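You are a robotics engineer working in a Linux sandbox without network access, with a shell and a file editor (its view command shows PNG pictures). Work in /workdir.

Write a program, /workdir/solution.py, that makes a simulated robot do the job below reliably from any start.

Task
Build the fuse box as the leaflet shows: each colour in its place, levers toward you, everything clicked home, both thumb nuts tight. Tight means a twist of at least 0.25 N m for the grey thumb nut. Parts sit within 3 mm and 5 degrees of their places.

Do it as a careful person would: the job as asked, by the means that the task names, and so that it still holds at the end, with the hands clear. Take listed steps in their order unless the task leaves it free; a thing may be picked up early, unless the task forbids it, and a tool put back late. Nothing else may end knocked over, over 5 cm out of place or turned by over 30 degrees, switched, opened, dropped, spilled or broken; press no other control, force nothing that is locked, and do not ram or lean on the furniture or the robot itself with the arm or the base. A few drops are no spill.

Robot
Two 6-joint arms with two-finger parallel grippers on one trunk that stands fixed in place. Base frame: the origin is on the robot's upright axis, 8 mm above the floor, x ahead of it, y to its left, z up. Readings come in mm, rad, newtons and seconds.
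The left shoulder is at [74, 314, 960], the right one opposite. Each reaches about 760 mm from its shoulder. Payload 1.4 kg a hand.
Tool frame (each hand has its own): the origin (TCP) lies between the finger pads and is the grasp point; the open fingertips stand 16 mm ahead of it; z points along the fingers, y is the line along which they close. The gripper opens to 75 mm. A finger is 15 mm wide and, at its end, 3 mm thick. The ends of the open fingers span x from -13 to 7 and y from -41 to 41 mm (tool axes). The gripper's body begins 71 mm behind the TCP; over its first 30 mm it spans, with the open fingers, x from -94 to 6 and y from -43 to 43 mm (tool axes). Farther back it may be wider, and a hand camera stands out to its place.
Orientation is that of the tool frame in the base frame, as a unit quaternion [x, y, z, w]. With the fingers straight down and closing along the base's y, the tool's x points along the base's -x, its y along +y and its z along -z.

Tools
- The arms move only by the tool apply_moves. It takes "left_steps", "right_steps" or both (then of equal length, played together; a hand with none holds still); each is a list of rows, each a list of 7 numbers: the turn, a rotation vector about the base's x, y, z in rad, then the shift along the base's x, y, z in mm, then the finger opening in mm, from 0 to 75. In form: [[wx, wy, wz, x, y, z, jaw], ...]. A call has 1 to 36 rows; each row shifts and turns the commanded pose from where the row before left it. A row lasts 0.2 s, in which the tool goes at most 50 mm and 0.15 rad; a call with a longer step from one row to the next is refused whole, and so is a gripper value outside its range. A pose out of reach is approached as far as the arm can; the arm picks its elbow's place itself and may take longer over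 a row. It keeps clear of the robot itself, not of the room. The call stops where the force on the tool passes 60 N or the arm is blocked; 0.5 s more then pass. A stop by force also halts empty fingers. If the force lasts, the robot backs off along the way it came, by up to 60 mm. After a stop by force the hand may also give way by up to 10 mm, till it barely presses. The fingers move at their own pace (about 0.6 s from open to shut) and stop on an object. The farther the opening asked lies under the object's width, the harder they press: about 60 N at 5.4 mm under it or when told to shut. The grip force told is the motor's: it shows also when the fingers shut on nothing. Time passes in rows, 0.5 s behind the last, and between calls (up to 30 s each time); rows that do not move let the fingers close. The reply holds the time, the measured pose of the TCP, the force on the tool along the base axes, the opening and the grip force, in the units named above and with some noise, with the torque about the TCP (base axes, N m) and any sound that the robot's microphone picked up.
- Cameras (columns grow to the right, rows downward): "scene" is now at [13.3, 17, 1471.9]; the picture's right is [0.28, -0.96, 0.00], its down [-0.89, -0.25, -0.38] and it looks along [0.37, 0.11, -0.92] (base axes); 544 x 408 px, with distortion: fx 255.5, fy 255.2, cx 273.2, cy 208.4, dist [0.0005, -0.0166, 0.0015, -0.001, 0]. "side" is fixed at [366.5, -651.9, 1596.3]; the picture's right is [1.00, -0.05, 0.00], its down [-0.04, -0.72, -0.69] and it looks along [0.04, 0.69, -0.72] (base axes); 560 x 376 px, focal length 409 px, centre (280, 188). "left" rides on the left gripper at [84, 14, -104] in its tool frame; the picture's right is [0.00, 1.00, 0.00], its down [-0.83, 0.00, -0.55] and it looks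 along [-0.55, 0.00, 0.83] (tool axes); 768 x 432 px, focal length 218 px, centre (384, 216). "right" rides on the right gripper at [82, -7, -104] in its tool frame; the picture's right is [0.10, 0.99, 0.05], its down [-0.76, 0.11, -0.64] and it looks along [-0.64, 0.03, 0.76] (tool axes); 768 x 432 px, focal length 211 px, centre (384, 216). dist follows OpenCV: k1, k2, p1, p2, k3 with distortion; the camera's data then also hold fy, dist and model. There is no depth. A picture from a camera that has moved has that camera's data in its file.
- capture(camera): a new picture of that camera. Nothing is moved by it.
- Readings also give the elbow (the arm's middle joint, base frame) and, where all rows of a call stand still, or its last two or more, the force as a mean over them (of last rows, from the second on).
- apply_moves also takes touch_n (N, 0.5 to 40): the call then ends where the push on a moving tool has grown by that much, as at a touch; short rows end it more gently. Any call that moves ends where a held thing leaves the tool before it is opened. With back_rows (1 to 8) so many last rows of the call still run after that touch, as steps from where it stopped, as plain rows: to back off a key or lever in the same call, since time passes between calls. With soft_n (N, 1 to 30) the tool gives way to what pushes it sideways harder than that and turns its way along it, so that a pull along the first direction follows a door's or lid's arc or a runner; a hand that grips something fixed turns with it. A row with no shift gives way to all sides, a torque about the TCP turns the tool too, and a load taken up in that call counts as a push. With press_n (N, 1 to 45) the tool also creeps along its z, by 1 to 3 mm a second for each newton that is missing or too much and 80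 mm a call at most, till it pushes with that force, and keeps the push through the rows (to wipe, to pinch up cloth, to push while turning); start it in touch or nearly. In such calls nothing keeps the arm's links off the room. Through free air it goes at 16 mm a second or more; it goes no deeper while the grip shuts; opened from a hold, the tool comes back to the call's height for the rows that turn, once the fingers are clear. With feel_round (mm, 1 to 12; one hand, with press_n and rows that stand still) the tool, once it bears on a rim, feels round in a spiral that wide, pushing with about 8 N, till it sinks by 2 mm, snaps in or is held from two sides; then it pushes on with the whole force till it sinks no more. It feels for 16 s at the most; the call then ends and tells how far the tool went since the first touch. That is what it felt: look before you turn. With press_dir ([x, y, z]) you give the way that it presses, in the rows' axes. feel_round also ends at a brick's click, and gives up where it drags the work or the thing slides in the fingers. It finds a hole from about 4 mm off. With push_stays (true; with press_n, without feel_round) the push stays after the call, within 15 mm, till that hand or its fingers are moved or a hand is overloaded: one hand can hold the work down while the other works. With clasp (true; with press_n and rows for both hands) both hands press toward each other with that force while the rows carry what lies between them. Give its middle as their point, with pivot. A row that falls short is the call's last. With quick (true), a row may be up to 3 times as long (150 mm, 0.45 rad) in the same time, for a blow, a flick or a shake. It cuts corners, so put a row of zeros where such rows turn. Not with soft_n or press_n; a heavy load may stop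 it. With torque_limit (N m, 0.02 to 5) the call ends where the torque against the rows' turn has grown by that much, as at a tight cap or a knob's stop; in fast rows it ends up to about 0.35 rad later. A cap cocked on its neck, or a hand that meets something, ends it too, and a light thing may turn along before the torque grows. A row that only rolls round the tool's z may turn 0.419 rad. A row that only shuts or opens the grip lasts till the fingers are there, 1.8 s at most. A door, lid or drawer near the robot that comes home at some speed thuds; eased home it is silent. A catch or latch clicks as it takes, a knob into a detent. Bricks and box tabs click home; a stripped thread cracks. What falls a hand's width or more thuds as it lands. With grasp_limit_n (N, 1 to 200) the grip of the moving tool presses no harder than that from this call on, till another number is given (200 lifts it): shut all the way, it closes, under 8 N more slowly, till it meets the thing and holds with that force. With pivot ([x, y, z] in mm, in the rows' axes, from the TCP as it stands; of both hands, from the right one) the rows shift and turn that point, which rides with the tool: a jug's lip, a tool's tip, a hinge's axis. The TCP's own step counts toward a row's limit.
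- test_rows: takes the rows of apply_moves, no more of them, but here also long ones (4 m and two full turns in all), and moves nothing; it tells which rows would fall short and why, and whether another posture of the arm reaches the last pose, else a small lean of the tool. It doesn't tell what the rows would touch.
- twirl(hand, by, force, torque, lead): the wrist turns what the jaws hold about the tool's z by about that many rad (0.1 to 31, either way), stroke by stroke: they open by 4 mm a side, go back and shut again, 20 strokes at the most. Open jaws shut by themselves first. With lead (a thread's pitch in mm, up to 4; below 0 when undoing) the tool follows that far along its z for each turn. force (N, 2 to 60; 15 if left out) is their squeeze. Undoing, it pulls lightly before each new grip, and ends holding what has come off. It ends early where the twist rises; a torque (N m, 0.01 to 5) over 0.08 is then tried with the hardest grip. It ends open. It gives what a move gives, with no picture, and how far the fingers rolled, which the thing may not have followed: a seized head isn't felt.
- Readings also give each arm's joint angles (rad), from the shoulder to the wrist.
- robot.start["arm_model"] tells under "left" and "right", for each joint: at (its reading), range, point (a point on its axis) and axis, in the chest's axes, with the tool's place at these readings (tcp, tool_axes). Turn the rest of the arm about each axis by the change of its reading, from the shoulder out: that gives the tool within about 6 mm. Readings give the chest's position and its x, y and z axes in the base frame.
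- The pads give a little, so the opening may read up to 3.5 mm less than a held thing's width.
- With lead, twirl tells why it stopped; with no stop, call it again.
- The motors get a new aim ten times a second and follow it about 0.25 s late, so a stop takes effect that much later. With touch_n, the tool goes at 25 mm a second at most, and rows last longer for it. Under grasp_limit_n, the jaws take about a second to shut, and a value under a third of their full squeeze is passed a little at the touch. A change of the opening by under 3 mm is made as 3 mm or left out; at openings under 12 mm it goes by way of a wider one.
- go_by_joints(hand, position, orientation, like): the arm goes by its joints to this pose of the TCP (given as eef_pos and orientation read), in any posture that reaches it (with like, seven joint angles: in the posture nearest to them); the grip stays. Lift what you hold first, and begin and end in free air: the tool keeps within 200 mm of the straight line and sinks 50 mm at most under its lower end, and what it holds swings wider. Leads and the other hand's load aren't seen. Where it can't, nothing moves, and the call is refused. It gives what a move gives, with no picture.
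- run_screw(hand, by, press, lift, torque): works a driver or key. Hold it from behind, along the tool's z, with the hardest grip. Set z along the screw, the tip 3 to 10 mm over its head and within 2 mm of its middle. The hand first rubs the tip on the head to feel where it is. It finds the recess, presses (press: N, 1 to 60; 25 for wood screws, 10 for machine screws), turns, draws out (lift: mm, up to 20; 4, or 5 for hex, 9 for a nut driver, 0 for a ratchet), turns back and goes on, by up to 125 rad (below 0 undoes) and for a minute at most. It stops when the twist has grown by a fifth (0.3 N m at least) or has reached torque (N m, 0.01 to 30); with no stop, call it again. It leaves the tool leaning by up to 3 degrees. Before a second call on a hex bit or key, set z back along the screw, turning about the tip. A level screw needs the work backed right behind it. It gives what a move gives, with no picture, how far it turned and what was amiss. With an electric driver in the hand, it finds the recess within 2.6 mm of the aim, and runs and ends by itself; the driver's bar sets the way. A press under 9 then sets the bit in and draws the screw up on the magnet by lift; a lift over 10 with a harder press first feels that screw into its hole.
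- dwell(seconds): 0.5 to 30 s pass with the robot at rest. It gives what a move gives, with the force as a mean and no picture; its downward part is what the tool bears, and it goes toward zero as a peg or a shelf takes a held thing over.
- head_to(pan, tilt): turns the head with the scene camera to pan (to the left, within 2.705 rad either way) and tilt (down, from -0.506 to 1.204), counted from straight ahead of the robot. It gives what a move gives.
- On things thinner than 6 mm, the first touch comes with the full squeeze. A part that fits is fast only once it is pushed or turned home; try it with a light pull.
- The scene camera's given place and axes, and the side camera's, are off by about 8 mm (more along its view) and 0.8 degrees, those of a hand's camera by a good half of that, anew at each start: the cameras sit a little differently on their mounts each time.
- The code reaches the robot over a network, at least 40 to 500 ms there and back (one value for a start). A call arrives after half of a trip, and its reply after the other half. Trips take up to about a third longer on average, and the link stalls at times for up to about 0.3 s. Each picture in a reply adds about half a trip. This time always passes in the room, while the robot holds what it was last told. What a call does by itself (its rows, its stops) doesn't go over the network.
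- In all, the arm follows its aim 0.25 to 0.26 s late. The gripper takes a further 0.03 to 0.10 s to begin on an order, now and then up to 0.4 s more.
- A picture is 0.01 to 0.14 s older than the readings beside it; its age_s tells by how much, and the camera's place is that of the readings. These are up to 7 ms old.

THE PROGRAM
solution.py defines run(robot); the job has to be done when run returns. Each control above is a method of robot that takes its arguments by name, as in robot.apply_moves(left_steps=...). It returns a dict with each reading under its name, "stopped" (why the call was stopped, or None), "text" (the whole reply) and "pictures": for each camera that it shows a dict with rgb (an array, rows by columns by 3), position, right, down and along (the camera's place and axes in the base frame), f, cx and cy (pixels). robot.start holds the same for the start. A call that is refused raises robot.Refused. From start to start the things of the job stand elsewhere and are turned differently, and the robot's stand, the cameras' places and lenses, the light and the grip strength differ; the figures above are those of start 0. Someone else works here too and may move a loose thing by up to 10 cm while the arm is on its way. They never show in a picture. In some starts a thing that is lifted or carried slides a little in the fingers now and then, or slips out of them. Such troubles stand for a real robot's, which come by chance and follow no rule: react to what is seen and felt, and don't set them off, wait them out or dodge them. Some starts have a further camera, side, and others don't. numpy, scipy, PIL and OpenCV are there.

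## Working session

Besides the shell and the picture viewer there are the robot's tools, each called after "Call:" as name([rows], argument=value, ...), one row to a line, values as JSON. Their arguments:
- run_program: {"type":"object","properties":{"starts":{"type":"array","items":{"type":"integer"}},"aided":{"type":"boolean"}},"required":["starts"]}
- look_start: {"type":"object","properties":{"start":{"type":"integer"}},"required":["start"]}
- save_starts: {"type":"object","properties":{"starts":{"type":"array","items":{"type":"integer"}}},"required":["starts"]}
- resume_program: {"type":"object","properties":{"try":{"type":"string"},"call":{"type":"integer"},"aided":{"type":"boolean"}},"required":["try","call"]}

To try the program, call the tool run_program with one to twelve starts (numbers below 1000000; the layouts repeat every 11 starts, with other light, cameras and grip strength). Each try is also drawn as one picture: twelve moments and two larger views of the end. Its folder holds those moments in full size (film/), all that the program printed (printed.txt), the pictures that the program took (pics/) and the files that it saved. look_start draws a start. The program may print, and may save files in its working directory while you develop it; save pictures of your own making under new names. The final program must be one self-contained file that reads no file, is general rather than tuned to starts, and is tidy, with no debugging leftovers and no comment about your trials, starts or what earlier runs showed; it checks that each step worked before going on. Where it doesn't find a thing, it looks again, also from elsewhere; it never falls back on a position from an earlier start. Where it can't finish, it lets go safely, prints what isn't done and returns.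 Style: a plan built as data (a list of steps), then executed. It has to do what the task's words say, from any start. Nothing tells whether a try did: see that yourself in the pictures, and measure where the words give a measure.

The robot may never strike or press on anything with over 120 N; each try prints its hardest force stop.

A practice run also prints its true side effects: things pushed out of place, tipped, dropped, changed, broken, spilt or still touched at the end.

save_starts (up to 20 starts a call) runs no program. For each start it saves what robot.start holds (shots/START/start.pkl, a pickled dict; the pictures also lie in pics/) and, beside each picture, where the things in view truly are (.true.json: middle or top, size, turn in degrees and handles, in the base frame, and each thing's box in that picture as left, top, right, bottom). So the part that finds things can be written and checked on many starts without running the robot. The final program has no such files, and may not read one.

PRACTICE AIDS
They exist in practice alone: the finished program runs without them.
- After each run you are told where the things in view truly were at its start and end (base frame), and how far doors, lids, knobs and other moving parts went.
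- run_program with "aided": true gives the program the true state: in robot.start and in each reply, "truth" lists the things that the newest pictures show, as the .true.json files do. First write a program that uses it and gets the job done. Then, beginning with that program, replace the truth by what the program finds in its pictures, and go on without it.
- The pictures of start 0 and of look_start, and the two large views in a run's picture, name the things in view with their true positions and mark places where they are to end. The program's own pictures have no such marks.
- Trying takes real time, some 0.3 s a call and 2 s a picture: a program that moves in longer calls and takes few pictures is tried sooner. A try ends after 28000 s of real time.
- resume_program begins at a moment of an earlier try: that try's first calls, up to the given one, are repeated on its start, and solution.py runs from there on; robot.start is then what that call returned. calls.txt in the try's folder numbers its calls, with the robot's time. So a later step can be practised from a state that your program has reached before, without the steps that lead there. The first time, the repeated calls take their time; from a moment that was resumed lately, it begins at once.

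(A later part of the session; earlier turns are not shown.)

```bash
cd /workdir && ls && wc -l src/* && cat src/a_head.py src/b_geom.py
```

```text
bak
dev
exp
pics
q
runs
shots
solution.py
src
start0
v
    19 src/a_head.py
   159 src/b_geom.py
    80 src/c2_kinds.py
   132 src/c_models.py
   237 src/d_see.py
    79 src/e_arm.py
   265 src/f_find.py
   298 src/g_world.py
   350 src/h_plan.py
   314 src/i_move.py
   390 src/j_work.py
    44 src/k_job.py
  2367 total
"""Builds the fuse box shown on the leaflet with a two-armed robot.

Every thing is known as a solid model.  Models are drawn as a camera would see them and fitted
to the edges in its pictures, which gives the things' poses and corrects the arms' own readings.
The job is a list of steps (PLAN).  For each step a route of grasps is searched that brings the
part from where it lies to its place; the route is carried out by sight and touch, and checked.

Lengths are in mm.  A pose is a 4 x 4 matrix in the robot's base frame.
"""
import itertools
from dataclasses import dataclass, field
from functools import cache, cached_property

import cv2
import numpy as np
from scipy.ndimage import gaussian_filter
from scipy.spatial.distance import cdist
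from scipy.spatial.transform import Rotation


# --------------------------------------------------------------------------------------------
# Poses and solids
# --------------------------------------------------------------------------------------------

UP = np.array([0.0, 0.0, 1.0])
DEG = np.pi / 180


def unit(v):
    return v / np.maximum(np.linalg.norm(v, axis=-1, keepdims=True), 1e-12)


def pose(R=None, p=(0, 0, 0)):
    T = np.eye(4)
    T[:3, 3] = p
    if R is not None:
        T[:3, :3] = R
    return T


def shift(x, y=None, z=None):
    return pose(p=x if y is None else (x, y, z))


def spin(vector):
    return cv2.Rodrigues(np.asarray(vector, float))[0]


def turn(axis, degrees):
    return pose(spin(np.eye(3)['xyz'.index(axis)] * degrees * DEG))


def twist(v):
    """The pose of a shift (first three numbers) and a rotation vector (last three)."""
    return pose(spin(v[3:6]), v[:3])


def rotvec(R):
    return Rotation.from_matrix(R[:3, :3]).as_rotvec()


def inv(T):
    return pose(T[:3, :3].T, -T[:3, :3].T @ T[:3, 3])


def apply(T, points):
    return np.asarray(points, float) @ T[:3, :3].T + T[:3, 3]


def nudge(T, v):
    """T shifted and turned about its own origin, along the axes that it is given in."""
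    return pose(spin(v[3:6]) @ T[:3, :3], T[:3, 3] + v[:3])


def gap(A, B):
    """The nudge that takes A to B."""
    return np.r_[B[:3, 3] - A[:3, 3], rotvec(B[:3, :3] @ A[:3, :3].T)]


def apart(A, B):
    """Distance in mm and angle in degrees between two poses."""
    v = gap(A, B)
    return np.linalg.norm(v[:3]), np.linalg.norm(v[3:]) / DEG


def screws(T):
    """Turns a small twist in T's own axes into a motion of all space: (shift of the origin, turn)."""
    R = T[:3, :3]
    return np.block([[R, np.cross(T[:3, 3], R.T).T], [0 * R, R]])


def span(a):
    """A range, given as a pair or as its half width."""
    return (-a, a) if np.isscalar(a) else (min(a), max(a))


def oblong(x, y, z):
    (x0, x1), (y0, y1) = span(x), span(y)
    return np.array([[x0, y0, z], [x1, y0, z], [x1, y1, z], [x0, y1, z]], float)


def block(x, y, z, paint):
    """A solid is a pair of like rings of corners, and a paint."""
    return oblong(x, y, span(z)[0]), oblong(x, y, span(z)[1]), paint


def decal(x, y, z, paint):
    return block(x, y, (z, z + 0.06), paint)


def drum(x, y, radius, z, paint, sides=16):
    a = np.arange(sides) * 2 * np.pi / sides
    radius *= 2 / (1 + np.cos(np.pi / sides))
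    ring = np.c_[x + radius * np.cos(a), y + radius * np.sin(a), np.zeros(sides)]
    return ring + z[0] * UP, ring + z[1] * UP, paint


def moved(T, solids):
    return [(apply(T, a), apply(T, b), paint) for a, b, paint in solids]


class Shape:
    """A rigid union of convex solids, with its faces (outward planes) and edges."""

    def __init__(self, solids, scale=1.0):
        self.solids = [(a * scale, b * scale, paint) for a, b, paint in solids]
        corners, planes, edges, paints = [], [], [], []
        self.first_corner, self.first_face = [0], [0]
        for low, high, paint in self.solids:
            n, c, f = len(low), self.first_corner[-1], self.first_face[-1]
            i, j = np.arange(n), (np.arange(n) + 1) % n
            cap = np.cross(low[1] - low[0], low[2] - low[1])
            normal = unit(np.vstack([np.cross(low[j] - low, high - low), cap, cap]))
            on = np.vstack([low, low[0], high[0]])
            middle = (low + high).mean(0) / 2
            normal *= np.sign(((on - middle) * normal).sum(1))[:, None]
            planes.append(np.c_[normal, -(normal * on).sum(1)])
            corners += [low, high]
            edges += [np.c_[c + i, c + j, f + i, np.full(n, f + n)],
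                      np.c_[c + n + i, c + n + j, f + i, np.full(n, f + n + 1)],
                      np.c_[c + j, c + n + j, f + i, f + j]]
            paints += [PAINT[paint]] * (n + 2)
            self.first_corner.append(c + 2 * n)
            self.first_face.append(f + n + 2)
        self.corners, self.planes, self.edges = np.vstack(corners), np.vstack(planes), np.vstack(edges)
        self.paints = np.array(paints)
        self.low, self.high = self.corners.min(0), self.corners.max(0)
        self.middle = (self.low + self.high) / 2
        self.radius = np.linalg.norm(self.high - self.middle)
        lows = np.minimum.reduceat(self.corners, self.first_corner[:-1])
        highs = np.maximum.reduceat(self.corners, self.first_corner[:-1])
        thick = (highs - lows).min(1) > 0.5
        self.boxes = ((lows + highs)[thick] / 2, (highs - lows)[thick] / 2)

    def depth(self, points):
        """How far points lie inside the shape (below zero: about how far outside)."""
        heights = points @ self.planes[:, :3].T + self.planes[:, 3]
        return -np.maximum.reduceat(heights, self.first_face[:-1], axis=-1).min(-1)

    @cached_property
    def dots(self):
        """Matt points on the outside, with normals and paints.  Rare paints get more than their share."""
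        found = []
        for (low, high, _), first in zip(self.solids, self.first_face):
            n = len(low)
            faces = [np.array([low[i], low[(i + 1) % n], high[(i + 1) % n], high[i]]) for i in range(n)]
            for f, ring in enumerate(faces + [low, high], first):
                found += [(ring[[0, i, i + 1]], f) for i in range(1, len(ring) - 1)]
        corners, face = map(np.array, zip(*found))
        area = np.linalg.norm(np.cross(corners[:, 1] - corners[:, 0], corners[:, 2] - corners[:, 0]), axis=1)
        odds = area / np.bincount(self.paints[face], area)[self.paints[face]] ** 0.7
        odds *= ~np.isin(self.paints[face], FICKLE)
        chance = np.random.default_rng(0)
        pick = chance.choice(len(face), 600, p=odds / odds.sum())
        points = np.einsum('nk,nkc->nc', chance.dirichlet([1, 1, 1], 600), corners[pick])
        normals = self.planes[face[pick], :3]
        keep = np.flatnonzero(self.depth(points + 0.03 * normals) < 0)[:240]
        return points[keep], normals[keep], self.paints[face[pick]][keep]
```

```bash
cd /workdir && cat src/c_models.py src/c2_kinds.py
```

```text
# --------------------------------------------------------------------------------------------
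# Models.  Each part is given as it stands in the finished box: x to the right, y away, z up.
# --------------------------------------------------------------------------------------------

PAINTS = dict(
    unknown=(130, 130, 130), white=(214, 214, 212), table=(104, 126, 107), wood=(182, 161, 131),
    oak=(125, 92, 66), mat=(58, 60, 64), steel=(172, 175, 183), grey=(162, 165, 171),
    slate=(122, 126, 132), ink=(75, 74, 72), black=(56, 57, 58), hand=(65, 64, 62),
    brass=(185, 162, 90), copper=(165, 105, 70), brown=(114, 78, 63), red=(180, 76, 78),
    blue=(80, 112, 178), yellow=(210, 180, 72), green=(78, 132, 84), orange=(218, 130, 76),
    fir=(54, 101, 56), bronze=(138, 105, 46), zinc=(165, 166, 170), hole=(22, 22, 22))
PAINT = {name: number for number, name in enumerate(PAINTS)}
FICKLE = [PAINT[name] for name in ('brass', 'steel', 'bronze', 'zinc', 'hole')]      # their colours tell nothing

ROW = ['red', 'blue', 'yellow', 'blue', 'red', 'yellow', 'blue', 'green', 'orange']
PITCH = 17.4
BOARD_X, BOARD_Y, BOARD_Z, TABLE_Z = 415.2, (-106, 202.2), -2.8, -11.1
STUD_X, STUD_Y, STUD_TOP = 108.3, 55.85, 78.3
EARTH_Y, STRIP_Y = -61.0, -45.2


def table_model():
    outline = np.array([[-640, -360, 0], [565, -360, 0], [565, 85, 0], [190, 420, 0], [-640, 420, 0]], float)
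    return [(outline - 30 * UP, outline + TABLE_Z * UP, 'table')]


def leaflet_model(half, paint):
    return moved(turn('x', -30), [block(half, (0, 2), (0, 1.414 * half), paint)])


def trunk_model():
    return [block((-200, 180), 420, (700, 905), 'unknown'), block((0, 130), 230, (800, 1500), 'unknown')]


def board_model():
    holders = [block((k * 53.5, k * 68.2), (y + j * 1.9, y + j * 5.3), (BOARD_Z, 7.9), 'oak')
               for k in (-1, 1) for j in (-1, 1) for y in (133.5, 183.6)]
    return [block(BOARD_X, BOARD_Y, (TABLE_Z, BOARD_Z), 'wood'), block(139.9, 96.1, (BOARD_Z, -1.8), 'mat')] + holders


def base_model():
    walls = (5, 22.1)
    solids = [block(123.59, 82.09, (-1.8, 5), 'white'), block(123.6, (-82.1, -78.4), walls, 'white'),
              block(29.3, (78.4, 82.1), walls, 'white'), block(96.4, 16.6, (10.4, 11.4), 'steel'),
              block(53.8, (EARTH_Y - 5.8, EARTH_Y + 5.8), (5, 16.1), 'grey')]
    for k in (-1, 1):
        solids += [block((k * 120, k * 123.6), 78.4, walls, 'white'),
                   block((k * 57.7, k * 123.6), (78.4, 82.1), walls, 'white'),
                   block((k * 96.4, k * 103.7), 18.8, (5, 25.7), 'grey'),
                   block((k * 53.8, k * 58.3), (EARTH_Y - 7.5, EARTH_Y + 7.5), (5, 25.7), 'grey'),
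                   drum(k * STUD_X, STUD_Y, 6.7, (5, 62.3), 'white'),
                   drum(k * STUD_X, STUD_Y, 2.5, (62.3, STUD_TOP), 'brass', 8)]
        solids += [block((k * 38.8, k * 48), (EARTH_Y + j * 6.5, EARTH_Y + j * 9.1), (5, 21.9), 'grey')
                   for j in (-1, 1)]
        solids += [decal((x - 0.63, x + 0.63), (k * 24.8, k * 40.9), 7.1, 'ink') for x in np.arange(-3.5, 5) * PITCH]
    return solids + [decal((x - 7.5, x + 7.5), 2.7, 11.4, 'black') for x in np.arange(-3, 4) * 28.95]


def housing(half, colour, pocket):
    """The body that all devices on the rail share; `pocket` is where the busbars' teeth go in."""
    solids = [block(half, 43.5, (5.2, 42.6), 'white'), block(half, 21.6, (42.6, 64), 'white'),
              decal(half, (3, 21.6), 64, colour), block(half, (21.6, 21.66), (56.4, 64), colour)]
    for k in (-1, 1):
        solids.append(block(half, (k * 17.3, k * 43.5), (0, 5.2), 'white'))
        if pocket is not None:
            solids.append(decal((pocket - 3.8, pocket + 3.8), (k * 37.6, k * 40.7), 42.6, 'black'))
    return solids


def breaker_model(colour, lever_top):
    return housing(8.35, colour, None if colour == 'orange' else 0) + [
        decal(6.3, (-16.3, -2), 64, 'black'), block(5.4, (-15, -9), (64, lever_top), colour)]


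def switch_model():
    return housing(17, 'black', PITCH / 2) + [
        decal(6.3, (-16.3, -2), 64, 'black'), block(5.4, (-15, -9), (64, 71.3), 'black'),
        block((9.4, 15.2), (-15, -6.5), (64, 66), 'yellow')]


def busbar_model(colour):
    teeth = [block((x - 2.8, x + 2.8), 0.7, (-7.7, 0), 'copper') for x in np.arange(-4, 5) * PITCH]
    return [block(78.1, 2.8, (0, 11), colour)] + teeth


def earth_model():
    screws = [drum(x, 0, 2.6, (14.8, 16.3), 'zinc', 8) for x in np.arange(-4, 5) * 10.65]
    return [block(53.1, 5.6, (0, 10.7), 'fir'), block(48.3, 3.9, (10.7, 14.8), 'bronze')] + screws


def grommet_model():
    flanges = [block(17.1, (k * 2.6, k * 5.6), (0, 16.2), 'black') for k in (-1, 1)]
    return [block(13.6, 2.6, (0, 16.1), 'black')] + flanges


def strip_model():
    fields = [(-5.5, -3.5, 'ink')] + [(i - 3.5, i - 2.5, colour) for i, colour in enumerate(ROW)]
    return [block(95.7, 7.7, (0, 9.8), 'white')] + [
        decal((a * PITCH + 1.1, b * PITCH - 1.1), (0.9, 6.5), 9.8, colour) for a, b, colour in fields]


def nut_model():
    return [drum(0, 0, 13, (5.9, 17), 'slate'), drum(0, 0, 8.1, (0, 5.9), 'slate', 12),
            drum(0, 0, 2.75, (-0.06, 17.06), 'hole', 8)]


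def cover_model():
    solids, skirt, top, rim = [], (0, 40), (40, 42.9), (42.9, 45.3)
    for k in (-1, 1):
        solids += [block(123.7, (k * 22.2, k * 81.9), top, 'white'), block((k * 96.5, k * 123.7), 22.2, top, 'white'),
                   block(123.7, (k * 79, k * 81.9), skirt, 'white'), block((k * 121, k * 123.7), 79, skirt, 'white'),
                   block((k * 108.8, k * 119.4), (-37.4, 13.3), (42.9, 57.4), 'grey'),
                   block(98.4, (STRIP_Y + k * 8.45, STRIP_Y + k * 10.3), rim, 'grey'),
                   block((k * 96.3, k * 98.4), (STRIP_Y - 8.45, STRIP_Y + 8.45), rim, 'grey'),
                   drum(k * STUD_X, STUD_Y, 4, (42.9, 42.96), 'ink', 8)]
    return solids


def fingers_model(opening, levels):
    """The fingers between some of their cross sections, which are counted from the tip."""
    sections = [(14.8, (-5.9, 5.8), 0.1, 2.4), (1.8, (-17.5, 7.6), 0.15, 3.4), (-16, (-32.4, 7.6), 1, 7.2),
                (-40, (-51.5, 8.4), 1.9, 16.5), (-64, (-76, 8.4), 3, 25)]
    rings = {k: [oblong(x, (k * (opening / 2 + inner), k * (opening / 2 + outer)), z)
                 for z, x, inner, outer in sections] for k in (-1, 1)}
    return [(ring[i + 1], ring[i], 'hand') for ring in rings.values() for i in levels]


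def palm_model(opening):
    return fingers_model(opening, [3]) + [block((-94, 8), 45, (-92, -62), 'hand'),
                                          drum(-44, 0, 29, (-195, -92), 'hand')]


@dataclass
class Patch:
    """A box on a part whose two sides along `axis` can be pinched."""
    axis: str
    x: object
    y: object
    z: object
    cost: float = 0.0
    slant: float = 0.0      # degrees by which the closing line may be off that axis at first


@dataclass
class Kind:
    solids: list
    count: int = 1
    paints: tuple = ()      # the colours that it is sought by
    rests: tuple = ()       # the ways in which it can lie, upright first
    twins: tuple = ()       # the turns that leave it as it was
    patches: tuple = ()
    heft: float = 0.01      # cost for each mm that it is held off its middle
    lays: tuple = ()        # the ways in which it is safely laid down, if not all of them

    @cached_property
    def look_alikes(self):
        """The turns about its middle that change it, but leave it in about the same space."""
        shape, found = Shape(self.solids), [np.eye(4)]
        size = shape.high - shape.low
        for R in Rotation.create_group('O').as_matrix():
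            known = any(np.allclose((T @ twin)[:3, :3], R, atol=1e-6) for T in found for twin in self.twins)
            if not known and abs(abs(R @ size) - size).max() < 14:
                found.append(shift(shape.middle) @ pose(R) @ shift(-shape.middle))
        return found[1:]

    def unlikeliness(self, T):
        """Log odds against a pose: things seldom lie on their heads."""
        return 0.5 * (max((T @ twin)[2, 2] for twin in self.twins) < -0.7)


UPRIGHT = (np.eye(4),)
HALF_TURN = UPRIGHT + (turn('z', 180),)
ROLLED = UPRIGHT + (turn('x', 90), turn('x', 180))


def device_kind(solids, count, paint, half):
    patches = [Patch('y', half, 21.6, (42.6, 64)), Patch('x', half, 21.6, (40, 64), 0.5),
               Patch('x', half, 43.5, (5, 42.6), 1)]
    patches += [Patch('z', half, (k * 21.6, k * 43.5), (0, 42.6), 1) for k in (-1, 1)]
    return Kind(solids, count, (paint,), UPRIGHT + (turn('y', 90), turn('y', -90)), UPRIGHT, patches, 0.02)


def busbar_kind(colour):
    teeth = np.arange(-4, 5) * PITCH
    patches = [Patch('y', 78.1, 2.8, (0, 11), 0, 20)]
    patches += [Patch('z', (x - 6, x + 6), 2.8, (-7.7, 11), 1, 10) for x in teeth[[0, 1, 7, 8]]]
    patches += [Patch('x', (x - 2.7, x + PITCH + 2.7), 2.75, (-9, 0), 4) for x in teeth[[0, 3, 7]]]
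    return Kind(busbar_model(colour), 1, (colour,), ROLLED, HALF_TURN, patches, lays=(turn('x', 90), turn('x', -90)))


KINDS = {
    'board': Kind(board_model()),
    'base': Kind(base_model()),
    'cover': Kind(cover_model(), 1, ('white',), UPRIGHT, UPRIGHT,
                  [Patch('x', (k * 108.8, k * 119.4), (-37.4, 13.3), (42.9, 57)) for k in (-1, 1)], 0.03),
    'strip': Kind(strip_model(), 1, ('red', 'yellow'), ROLLED[:2] + (turn('x', -90),), UPRIGHT,
                  [Patch('y', 95.7, 7.7, (0, 9.8)), Patch('y', 95.7, 7.7, (3, 9.8)), Patch('z', 95.7, 7.7, (0, 9.8))]),
    **{colour: device_kind(breaker_model(colour, top), ROW.count(colour), colour, 8.35)
       for colour, top in dict(blue=69.6, red=70.6, yellow=68.6, green=67.6, orange=66.7).items()},
    'blue busbar': busbar_kind('blue'),
    'brown busbar': busbar_kind('brown'),
    'earth bar': Kind(earth_model(), 1, ('fir',), ROLLED, HALF_TURN,
                      [Patch('y', 53, 5.5, (0, 10.7)), Patch('z', 48.4, 5.5, (0, 15))]),
    'grommet': Kind(grommet_model(), 2, ('black',), ROLLED[:2],
                    HALF_TURN + tuple(shift(0, 0, 16.2) @ turn(axis, 180) for axis in 'xy'),
                    [Patch(axis, 17.2, 5.6, (0, 16.2), cost) for axis, cost in dict(y=0, x=1.5, z=1).items()]),
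    'switch': device_kind(switch_model(), 1, 'white', 17),
    'nut': Kind(nut_model(), 2, ('slate',), ROLLED[::2], tuple(turn('z', a) for a in range(0, 360, 30)),
                [Patch('y', 7, 13, (6.3, 17))], 0.1),
}
```

```bash
cd /workdir && cat src/d_see.py src/e_arm.py
```

```text
# --------------------------------------------------------------------------------------------
# Drawing models and fitting them to pictures
# --------------------------------------------------------------------------------------------

class View:
    """A picture without distortion and the pose of its camera (x right, y down, z ahead)."""

    def __init__(self, picture):
        rgb = np.asarray(picture['rgb'])
        self.f, self.centre = picture['f'], np.array([picture['cx'], picture['cy']])
        if picture.get('dist') is not None:
            cx, cy = self.centre - 0.5
            given = np.array([[self.f, 0, cx], [0, picture.get('fy', self.f), cy], [0, 0, 1]])
            plain = np.array([[self.f, 0, cx], [0, self.f, cy], [0, 0, 1]])
            rgb = cv2.undistort(rgb, given, np.asarray(picture['dist'], float), None, plain)
        self.rgb = rgb.astype(np.float32)
        self.palette = np.array(list(PAINTS.values()), np.float32)
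        self.size = np.array(rgb.shape[1::-1])
        axes = np.c_[picture['right'], picture['down'], picture['along']]
        self.told = pose(Rotation.from_matrix(axes).as_matrix(), picture['position'])
        self.pose = self.told

    def develop(self, gain, palette):
        self.rgb, self.palette = np.minimum(self.rgb * gain, 255 * gain.min()), palette

    def pixels(self, local):
        return local[..., :2] / np.maximum(local[..., 2:], 1e-3) * self.f + self.centre

    def project(self, points):
        return self.pixels(apply(inv(self.pose), points))

    def shows(self, point):
        local = apply(inv(self.pose), point)
        return local[2] > 30 and (abs(self.pixels(local) - self.centre) < self.size * 0.55).all()

    def on_level(self, pixels, z):
        """Where the rays through these pixels meet the level z."""
        flat = (np.asarray(pixels, float) - self.centre) / self.f
        ray = np.concatenate([flat, np.ones_like(flat[..., :1])], -1) @ self.pose[:3, :3].T
        return self.pose[:3, 3] + ray * (z - self.pose[2, 3]) / np.minimum(ray[..., 2:], -1e-3)

    def window(self, items, margin):
        """The part of the picture that holds the items, as two corners."""
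        local = np.vstack([apply(inv(self.pose) @ T, shape.corners) for shape, T in items])
        pixels = self.pixels(local)
        low = np.clip(np.floor(pixels.min(0) - margin), 0, self.size - 2)
        high = np.clip(np.ceil(pixels.max(0) + margin), low + 2, self.size)
        return low.astype(int), high.astype(int)


class Drawing:
    """Items (shape, pose) as a view would show them: the face seen in each pixel, and colours."""

    def __init__(self, view, items, window=None, fine=2):
        self.view, self.items, self.fine = view, items, fine
        self.low, high = window or (np.zeros(2, int), view.size)
        size = (high - self.low) * fine
        rays = [((self.low[k] + (np.arange(size[k]) + 0.5) / fine - view.centre[k]) / view.f)
                .astype(np.float32) for k in (0, 1)]
        nearness = np.zeros(size[::-1], np.int32)
        base = np.zeros(size[::-1], np.int32)
        self.first = [1]
        for shape, T in items:
            self._draw(shape, inv(view.pose) @ T, rays, nearness, base)
            self.first.append(self.first[-1] + len(shape.planes))
        self.face, self.nearness = base + (nearness & 31), nearness.view(np.float32)
        self.paint = np.concatenate([[0]] + [shape.paints for shape, _ in items])
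        self.rise = np.concatenate([[1]] + [shape.planes[:, :3] @ T[2, :3] for shape, T in items])
        self.rise[self.paint == PAINT['hand']] = 0
        colours = view.palette[self.paint] * (0.58 + np.where(self.rise > 0, 0.42, 0.15) * self.rise)[:, None]
        image = np.take(np.minimum(colours, 255).astype(np.uint8), self.face, axis=0)
        image = cv2.resize(image, tuple(high - self.low), interpolation=cv2.INTER_AREA)
        self.rgb = cv2.GaussianBlur(image.astype(np.float32), (0, 0), 0.6)

    def _draw(self, shape, M, rays, nearness, base):
        """Casts rays at each solid.  The low bits of an inverse depth hold the face's number."""
        local = apply(M, shape.corners)
        pixels = (self.view.pixels(local) - self.low) * self.fine
        starts, size = shape.first_corner[:-1], nearness.shape[::-1]
        lows = np.clip(np.minimum.reduceat(pixels, starts) - 1, 0, size).astype(int)
        highs = np.clip(np.maximum.reduceat(pixels, starts) + 1, 0, size).astype(int)
        normal = shape.planes[:, :3] @ M[:3, :3].T
        offset = shape.planes[:, 3] - normal @ M[:3, 3]
        slope = (-normal / np.where(abs(offset) < 1e-3, 1e-3, offset)[:, None]).astype(np.float32)
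        shown = (highs > lows).all(1) & (np.maximum.reduceat(local[:, 2], starts) > 5)
        for s in np.flatnonzero(shown):
            (u0, v0), (u1, v1), f0 = lows[s], highs[s], shape.first_face[s]
            across, down = rays[0][u0:u1], rays[1][v0:v1, None]
            enter, leave = None, np.float32(0)
            for f in range(f0, shape.first_face[s + 1]):
                level = slope[f, 0] * across + (slope[f, 1] * down + slope[f, 2])
                if offset[f] > 0:
                    level = level.view(np.int32) & ~31 | (f - f0)
                    enter = level if enter is None else np.minimum(enter, level, out=enter)
                else:
                    leave = np.maximum(level, leave, out=level)
            if enter is not None:
                hit = (enter.view(np.float32) > leave) & (enter > nearness[v0:v1, u0:u1])
                np.copyto(nearness[v0:v1, u0:u1], enter, where=hit)
                np.copyto(base[v0:v1, u0:u1], self.first[-1] + f0, where=hit)

    def face_at(self, pixels):
        at = np.clip((pixels - self.low) * self.fine, 0, np.array(self.face.shape[::-1]) - 1).astype(int)
        return self.face[at[..., 1], at[..., 0]]

    def mask(self, index):
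        face = self.face[::self.fine, ::self.fine]
        return (face >= self.first[index]) & (face < self.first[index + 1])


def sample(image, pixels):
    pixels = (pixels - 0.5).astype(np.float32)
    return cv2.remap(image, pixels[..., 0], pixels[..., 1], cv2.INTER_LINEAR, borderMode=cv2.BORDER_REPLICATE)


def slopes(image, pixels, normal, reach):
    """The change of brightness and hue along short lines that cross edges."""
    line = pixels[:, None] + np.arange(-reach - 0.5, reach + 1)[:, None] * normal[:, None]
    along = normal[:, None, ::-1] * [1, -1]
    profile = sum(sample(image, line + k * along) for k in (-1, 0, 1)) / 3
    return np.diff(np.log(profile + 25), axis=1) @ HUE_AXES


HUE_AXES = np.array([[0.58, 0.58, 0.58], [0.9, -0.9, 0], [0.5, 0.5, -1.0]], np.float32).T
TAPER = np.array([0.15, 0.55, 0.9, 1, 0.9, 0.55, 0.15], np.float32)


class Edges:
    """Points on an item's drawn edges, each with the few likeliest places of it in the picture."""

    def __init__(self, drawing, index, reach, spacing=3.0):
        self.view, self.reach = drawing.view, reach
        view = drawing.view
        shape, T = drawing.items[index]
        M = inv(view.pose) @ T
        local = apply(M, shape.corners)
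        facing = shape.planes @ inv(M)[:, 3] > 0
        edges = shape.edges[facing[shape.edges[:, 2:]].any(1)]
        a, b = local[edges[:, 0]], local[edges[:, 1]]
        length = np.linalg.norm(np.cross(b - a, unit(a + b)), axis=1) * view.f / np.maximum((a + b)[:, 2] / 2, 60)
        count = np.maximum(np.round(length / spacing), length > 1.2).astype(int)
        edges = np.repeat(edges, count, axis=0)
        share = (np.arange(len(edges)) - np.repeat(np.cumsum(count) - count, count) + 0.5) / np.repeat(count, count)
        a, b = local[edges[:, 0]], local[edges[:, 1]]
        at = a + share[:, None] * (b - a)
        pixels = view.pixels(at)
        normal = unit(view.pixels(at + 0.01 * unit(b - a)) - pixels)[:, ::-1] * [1, -1]
        sides = [drawing.face_at(pixels + k * 0.6 * normal) - drawing.first[index] for k in (-1, 1)]
        keep = (at[:, 2] > 15) & (pixels > 4).all(1) & (pixels < view.size - 4).all(1) & (sides[0] != sides[1])
        keep &= np.any([side == edges[:, k] for side in sides for k in (2, 3)], axis=0)
        keep = np.flatnonzero(keep)
        if len(keep):
            drawn = slopes(drawing.rgb, pixels[keep] - drawing.low, normal[keep], 4)
            strength = np.linalg.norm(drawn, axis=2)
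            clear = strength[:, 3:6].max(1) > np.maximum(0.05, 0.45 * strength[:, 2:7].max(1))
            keep, drawn = keep[clear], drawn[clear]
        self.ends, self.share = edges[keep, :2], share[keep, None]
        self.points = shape.corners[self.ends[:, 0]] * (1 - self.share) + shape.corners[self.ends[:, 1]] * self.share
        self.normal, self.pixels = normal[keep], pixels[keep]
        self.places = self.trust = np.zeros((0, 3))
        if len(keep):
            self._match(drawn, slopes(view.rgb, self.pixels, self.normal, reach + 4))

    def _match(self, drawn, seen):
        model = drawn[:, 1:-1]
        power = np.einsum('ntc,ntc,t->n', model, model, TAPER)[:, None]

        def likeness(profile):
            parts = np.lib.stride_tricks.sliding_window_view(profile, 7, axis=1)
            energy = np.einsum('ndct,ndct,t->nd', parts, parts, TAPER)
            return np.einsum('ndct,ntc->nd', parts, model * TAPER[:, None]), energy

        def summit(c):
            bend = np.minimum(c[:, :-2] - 2 * c[:, 1:-1] + c[:, 2:], -1e-6)
            return np.clip((c[:, :-2] - c[:, 2:]) / (2 * bend), -0.8, 0.8)

        c, energy = likeness(seen)
        inner = c[:, 1:-1]
        agree = np.clip(inner / np.sqrt(power * (energy[:, 1:-1] + 0.002)), 0, 1)
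        trust = agree ** 3 * np.clip(inner / power / 0.5, 0, 1) * np.clip(inner / np.sqrt(power) / 0.15, 0, 1)
        trust *= (inner >= c[:, :-2]) & (inner > c[:, 2:])
        places = np.arange(inner.shape[1]) - inner.shape[1] // 2 + summit(c) - summit(likeness(drawn)[0])
        best = np.argsort(-trust, axis=1)[:, :max(3, self.reach // 4)]
        self.trust = np.take_along_axis(trust, best, 1)
        self.places = np.take_along_axis(places, best, 1) + (self.pixels * self.normal).sum(1)[:, None]

    def misses(self, T, slack):
        """For a pose of the item: each point's miss, its weight, and its gradient by a twist of the item."""
        M = inv(self.view.pose) @ T
        local = apply(M, self.points)
        depth = np.maximum(local[:, 2:], 5)
        off = self.places - (self.view.pixels(local) * self.normal).sum(1)[:, None]
        odds = self.trust * np.exp(-0.5 * (off / slack) ** 2)
        total = odds.sum(1)
        miss = (odds * off).sum(1) / (total + 1e-9)
        weight = (odds * self.trust).sum(1) / (total + 0.1)
        slope = np.c_[self.normal, -(self.normal * local[:, :2] / depth).sum(1)] * self.view.f / depth @ M[:3, :3]
        return miss, weight, np.c_[slope, np.cross(self.points, slope)]

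    def likeliest(self, T, ways):
        """The twist that fits best, out of those made of up to one step along each of the ways (columns)."""
        rates = (self.misses(T, 1)[2] @ ways).astype(np.float32)
        off = (self.places - (self.pixels * self.normal).sum(1)[:, None]).astype(np.float32)
        some = slice(None, None, len(off) // 250 + 1)
        grid = np.arange(-self.reach - 4, self.reach + 4, 0.5)[:, None, None]
        chance = np.random.default_rng(0)
        steps = chance.uniform(-1, 1, (6000, ways.shape[1])) * chance.uniform(0.3, 1, (6000, 1))
        for slack, size in ((2, 0.08), (1.4, 0.04), (1, 0.02), (0.8, 0)):
            table = (self.trust[some] * np.exp(-0.5 * ((off[some] - grid) / slack) ** 2)).max(2)
            at = np.clip(2 * (steps @ rates[some].T - grid.min()) + 0.5, 0, len(grid) - 1).astype(int)
            best = steps[np.argsort(-np.take_along_axis(table, at, 0).sum(1))[:20]]
            steps = np.vstack([best, np.repeat(best, 40, 0) + chance.normal(size=(800, ways.shape[1])) * size])
        return ways @ best[0]


EDGE_NOISE = 1.2    # px; wide, because neighbouring points of an edge err together


def adjust(edge_sets, poses, expected, covariance):
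    """Twists the poses so that the edges (a list for each pose) fall on their places.

    The twists are a priori as expected, within the covariance.  Returns them, the information
    that the pictures hold on them, and for each pose the share of its edges that were found.
    """
    x, prior = np.zeros(6 * len(poses)), np.linalg.inv(covariance)
    for stage in (1, 0.85, 0.7, 0.55, 0.4, 0.2, 0, 0):
        information, pull, support = np.zeros_like(prior), np.zeros_like(x), np.zeros(len(poses))
        for i, (sets, T) in enumerate(zip(edge_sets, poses)):
            own = slice(6 * i, 6 * i + 6)
            for edges in sets:
                miss, weight, slope = edges.misses(T @ twist(x[own]), 0.7 * (0.85 * edges.reach) ** stage)
                information[own, own] += slope.T @ (slope * weight[:, None]) / EDGE_NOISE ** 2
                pull[own] += slope.T @ (weight * miss) / EDGE_NOISE ** 2
                support[i] += weight.sum() / (sum(len(e.points) for e in sets) + 5)
        x = x + np.linalg.solve(information + prior, pull - prior @ (x - expected))
    return x, information, support

# --------------------------------------------------------------------------------------------
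# The arms' geometry
# --------------------------------------------------------------------------------------------

SIDES = ('left', 'right')
ROOT = {'left': np.array([60, 300, 959.9]), 'right': np.array([60, -300, 959.9])}
UPPER, FORE, BEND, LINK = 264.0, np.hypot(60, 245), np.arctan2(60, 245), 74.0
WRIST = np.array([-44.0, 0.0, -166.3])      # the wrist's centre in the tool frame
LOWEST = np.array([-2.58, -1.535, 0.035, -1.535, 0.035, -2.059])
HIGHEST = np.array([2.58, 2.059, 3.054, 1.535, 3.106, 2.059])
GIVE = np.array([0.17, 0.16, 0.15, 2.5, 4.5, 4.5]) * DEG      # how far each motor yields to 1 N m
RESERVE = 10.0      # of the reach stays unused, because a straight arm strays from its readings
STRETCHED = np.array([0, 1.0, 1.2, 0.6, 1.57, 0])     # a usual posture at work


def dot(a, b):
    return (a * b).sum(-1)


def joints(side, T, bends=0):
    """The joint angles for tool poses, and how far (about mm) these lie within the arm's reach."""
    x, z = T[..., :3, 0], T[..., :3, 2]
    wrist = T[..., :3, 3] + T[..., :3, :3] @ WRIST - ROOT[side]
    out = unit(wrist * [1, 1, 0])
    lean = np.arctan2(dot(z, out), z[..., 2]) % (2 * np.pi)
    r, h = dot(wrist, out) - 20 - LINK * np.sin(lean), wrist[..., 2] - LINK * np.cos(lean)
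    elbow = np.arccos(np.clip((r * r + h * h - UPPER ** 2 - FORE ** 2) / (2 * UPPER * FORE), -1, 1))
    shoulder = np.arctan2(r, h) - np.arctan2(FORE * np.sin(elbow), UPPER + FORE * np.cos(elbow))
    hinge = np.cos(lean)[..., None] * out - np.sin(lean)[..., None] * UP
    q = np.stack([np.arctan2(out[..., 1], out[..., 0]), shoulder, elbow + BEND, lean - shoulder - elbow - BEND,
                  np.arccos(np.clip(dot(z, np.cross(UP, out)), -1, 1)),
                  np.arctan2(dot(np.cross(hinge, x), z), dot(hinge, x))], -1) - bends
    return q, np.minimum(UPPER + FORE - RESERVE - np.hypot(r, h), 150 * np.minimum(q - LOWEST, HIGHEST - q).min(-1))


def linkage(side, q):
    """For joint angles: the tool's pose, and a point on each joint's axis and that axis."""
    q = np.moveaxis(np.asarray(q, float), -1, 0)[..., None]
    out = np.concatenate([np.cos(q[0]), np.sin(q[0]), 0 * q[0]], -1)
    across = np.cross(UP, out)

    def toward(angle):
        return np.sin(angle) * out + np.cos(angle) * UP

    lean = q[1] + q[2] + q[3]
    shoulder = ROOT[side] + 20 * out
    elbow = shoulder + UPPER * toward(q[1])
    fore = elbow + FORE * toward(q[1] + q[2] - BEND)
    wrist = fore + LINK * toward(lean)
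    hinge = toward(lean + np.pi / 2)
    z = np.sin(q[4]) * toward(lean) + np.cos(q[4]) * across
    x = np.cos(q[5]) * hinge + np.sin(q[5]) * np.cross(z, hinge)
    T = np.zeros(out.shape[:-1] + (4, 4))
    T[..., :3, :3], T[..., 3, 3] = np.stack([x, np.cross(z, x), z], -1), 1
    T[..., :3, 3] = wrist - T[..., :3, :3] @ WRIST
    points = np.stack([ROOT[side] + 0 * out, shoulder, elbow, fore, wrist, wrist], -2)
    return T, points, np.stack([UP + 0 * out, across, across, across, hinge, z], -2)


def torques(side, q):
    """About the torque of the arm's own weight on each joint, in N m."""
    T, points, axes = linkage(side, q)
    masses = [(1.2, 1, points[1:3].mean(0)), (0.9, 2, points[2:4].mean(0)), (0.5, 3, points[3:5].mean(0)),
              (0.75, 5, apply(T, [-40, 0, -105]))]
    return sum(dot(axes, np.cross(centre - points, -UP)) * kg * 0.00981 * (np.arange(6) <= last)
               for kg, last, centre in masses)


def leverage(side, q, point):
    """The torque on each joint (N m) for 1 N along each axis, at a point of the tool."""
    T, points, axes = linkage(side, q)
    return np.cross(axes, apply(T, point) - points) / 1000


def braced(side, aim, force, point):
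    """The aim with which the arm stays where it is under a force at a point of the tool."""
    q = joints(side, shift(-0.3 * force * UP) @ aim)[0]
    return linkage(side, np.clip(q - GIVE * (leverage(side, q, point) @ force), LOWEST + 0.01, HIGHEST - 0.01))[0]
```

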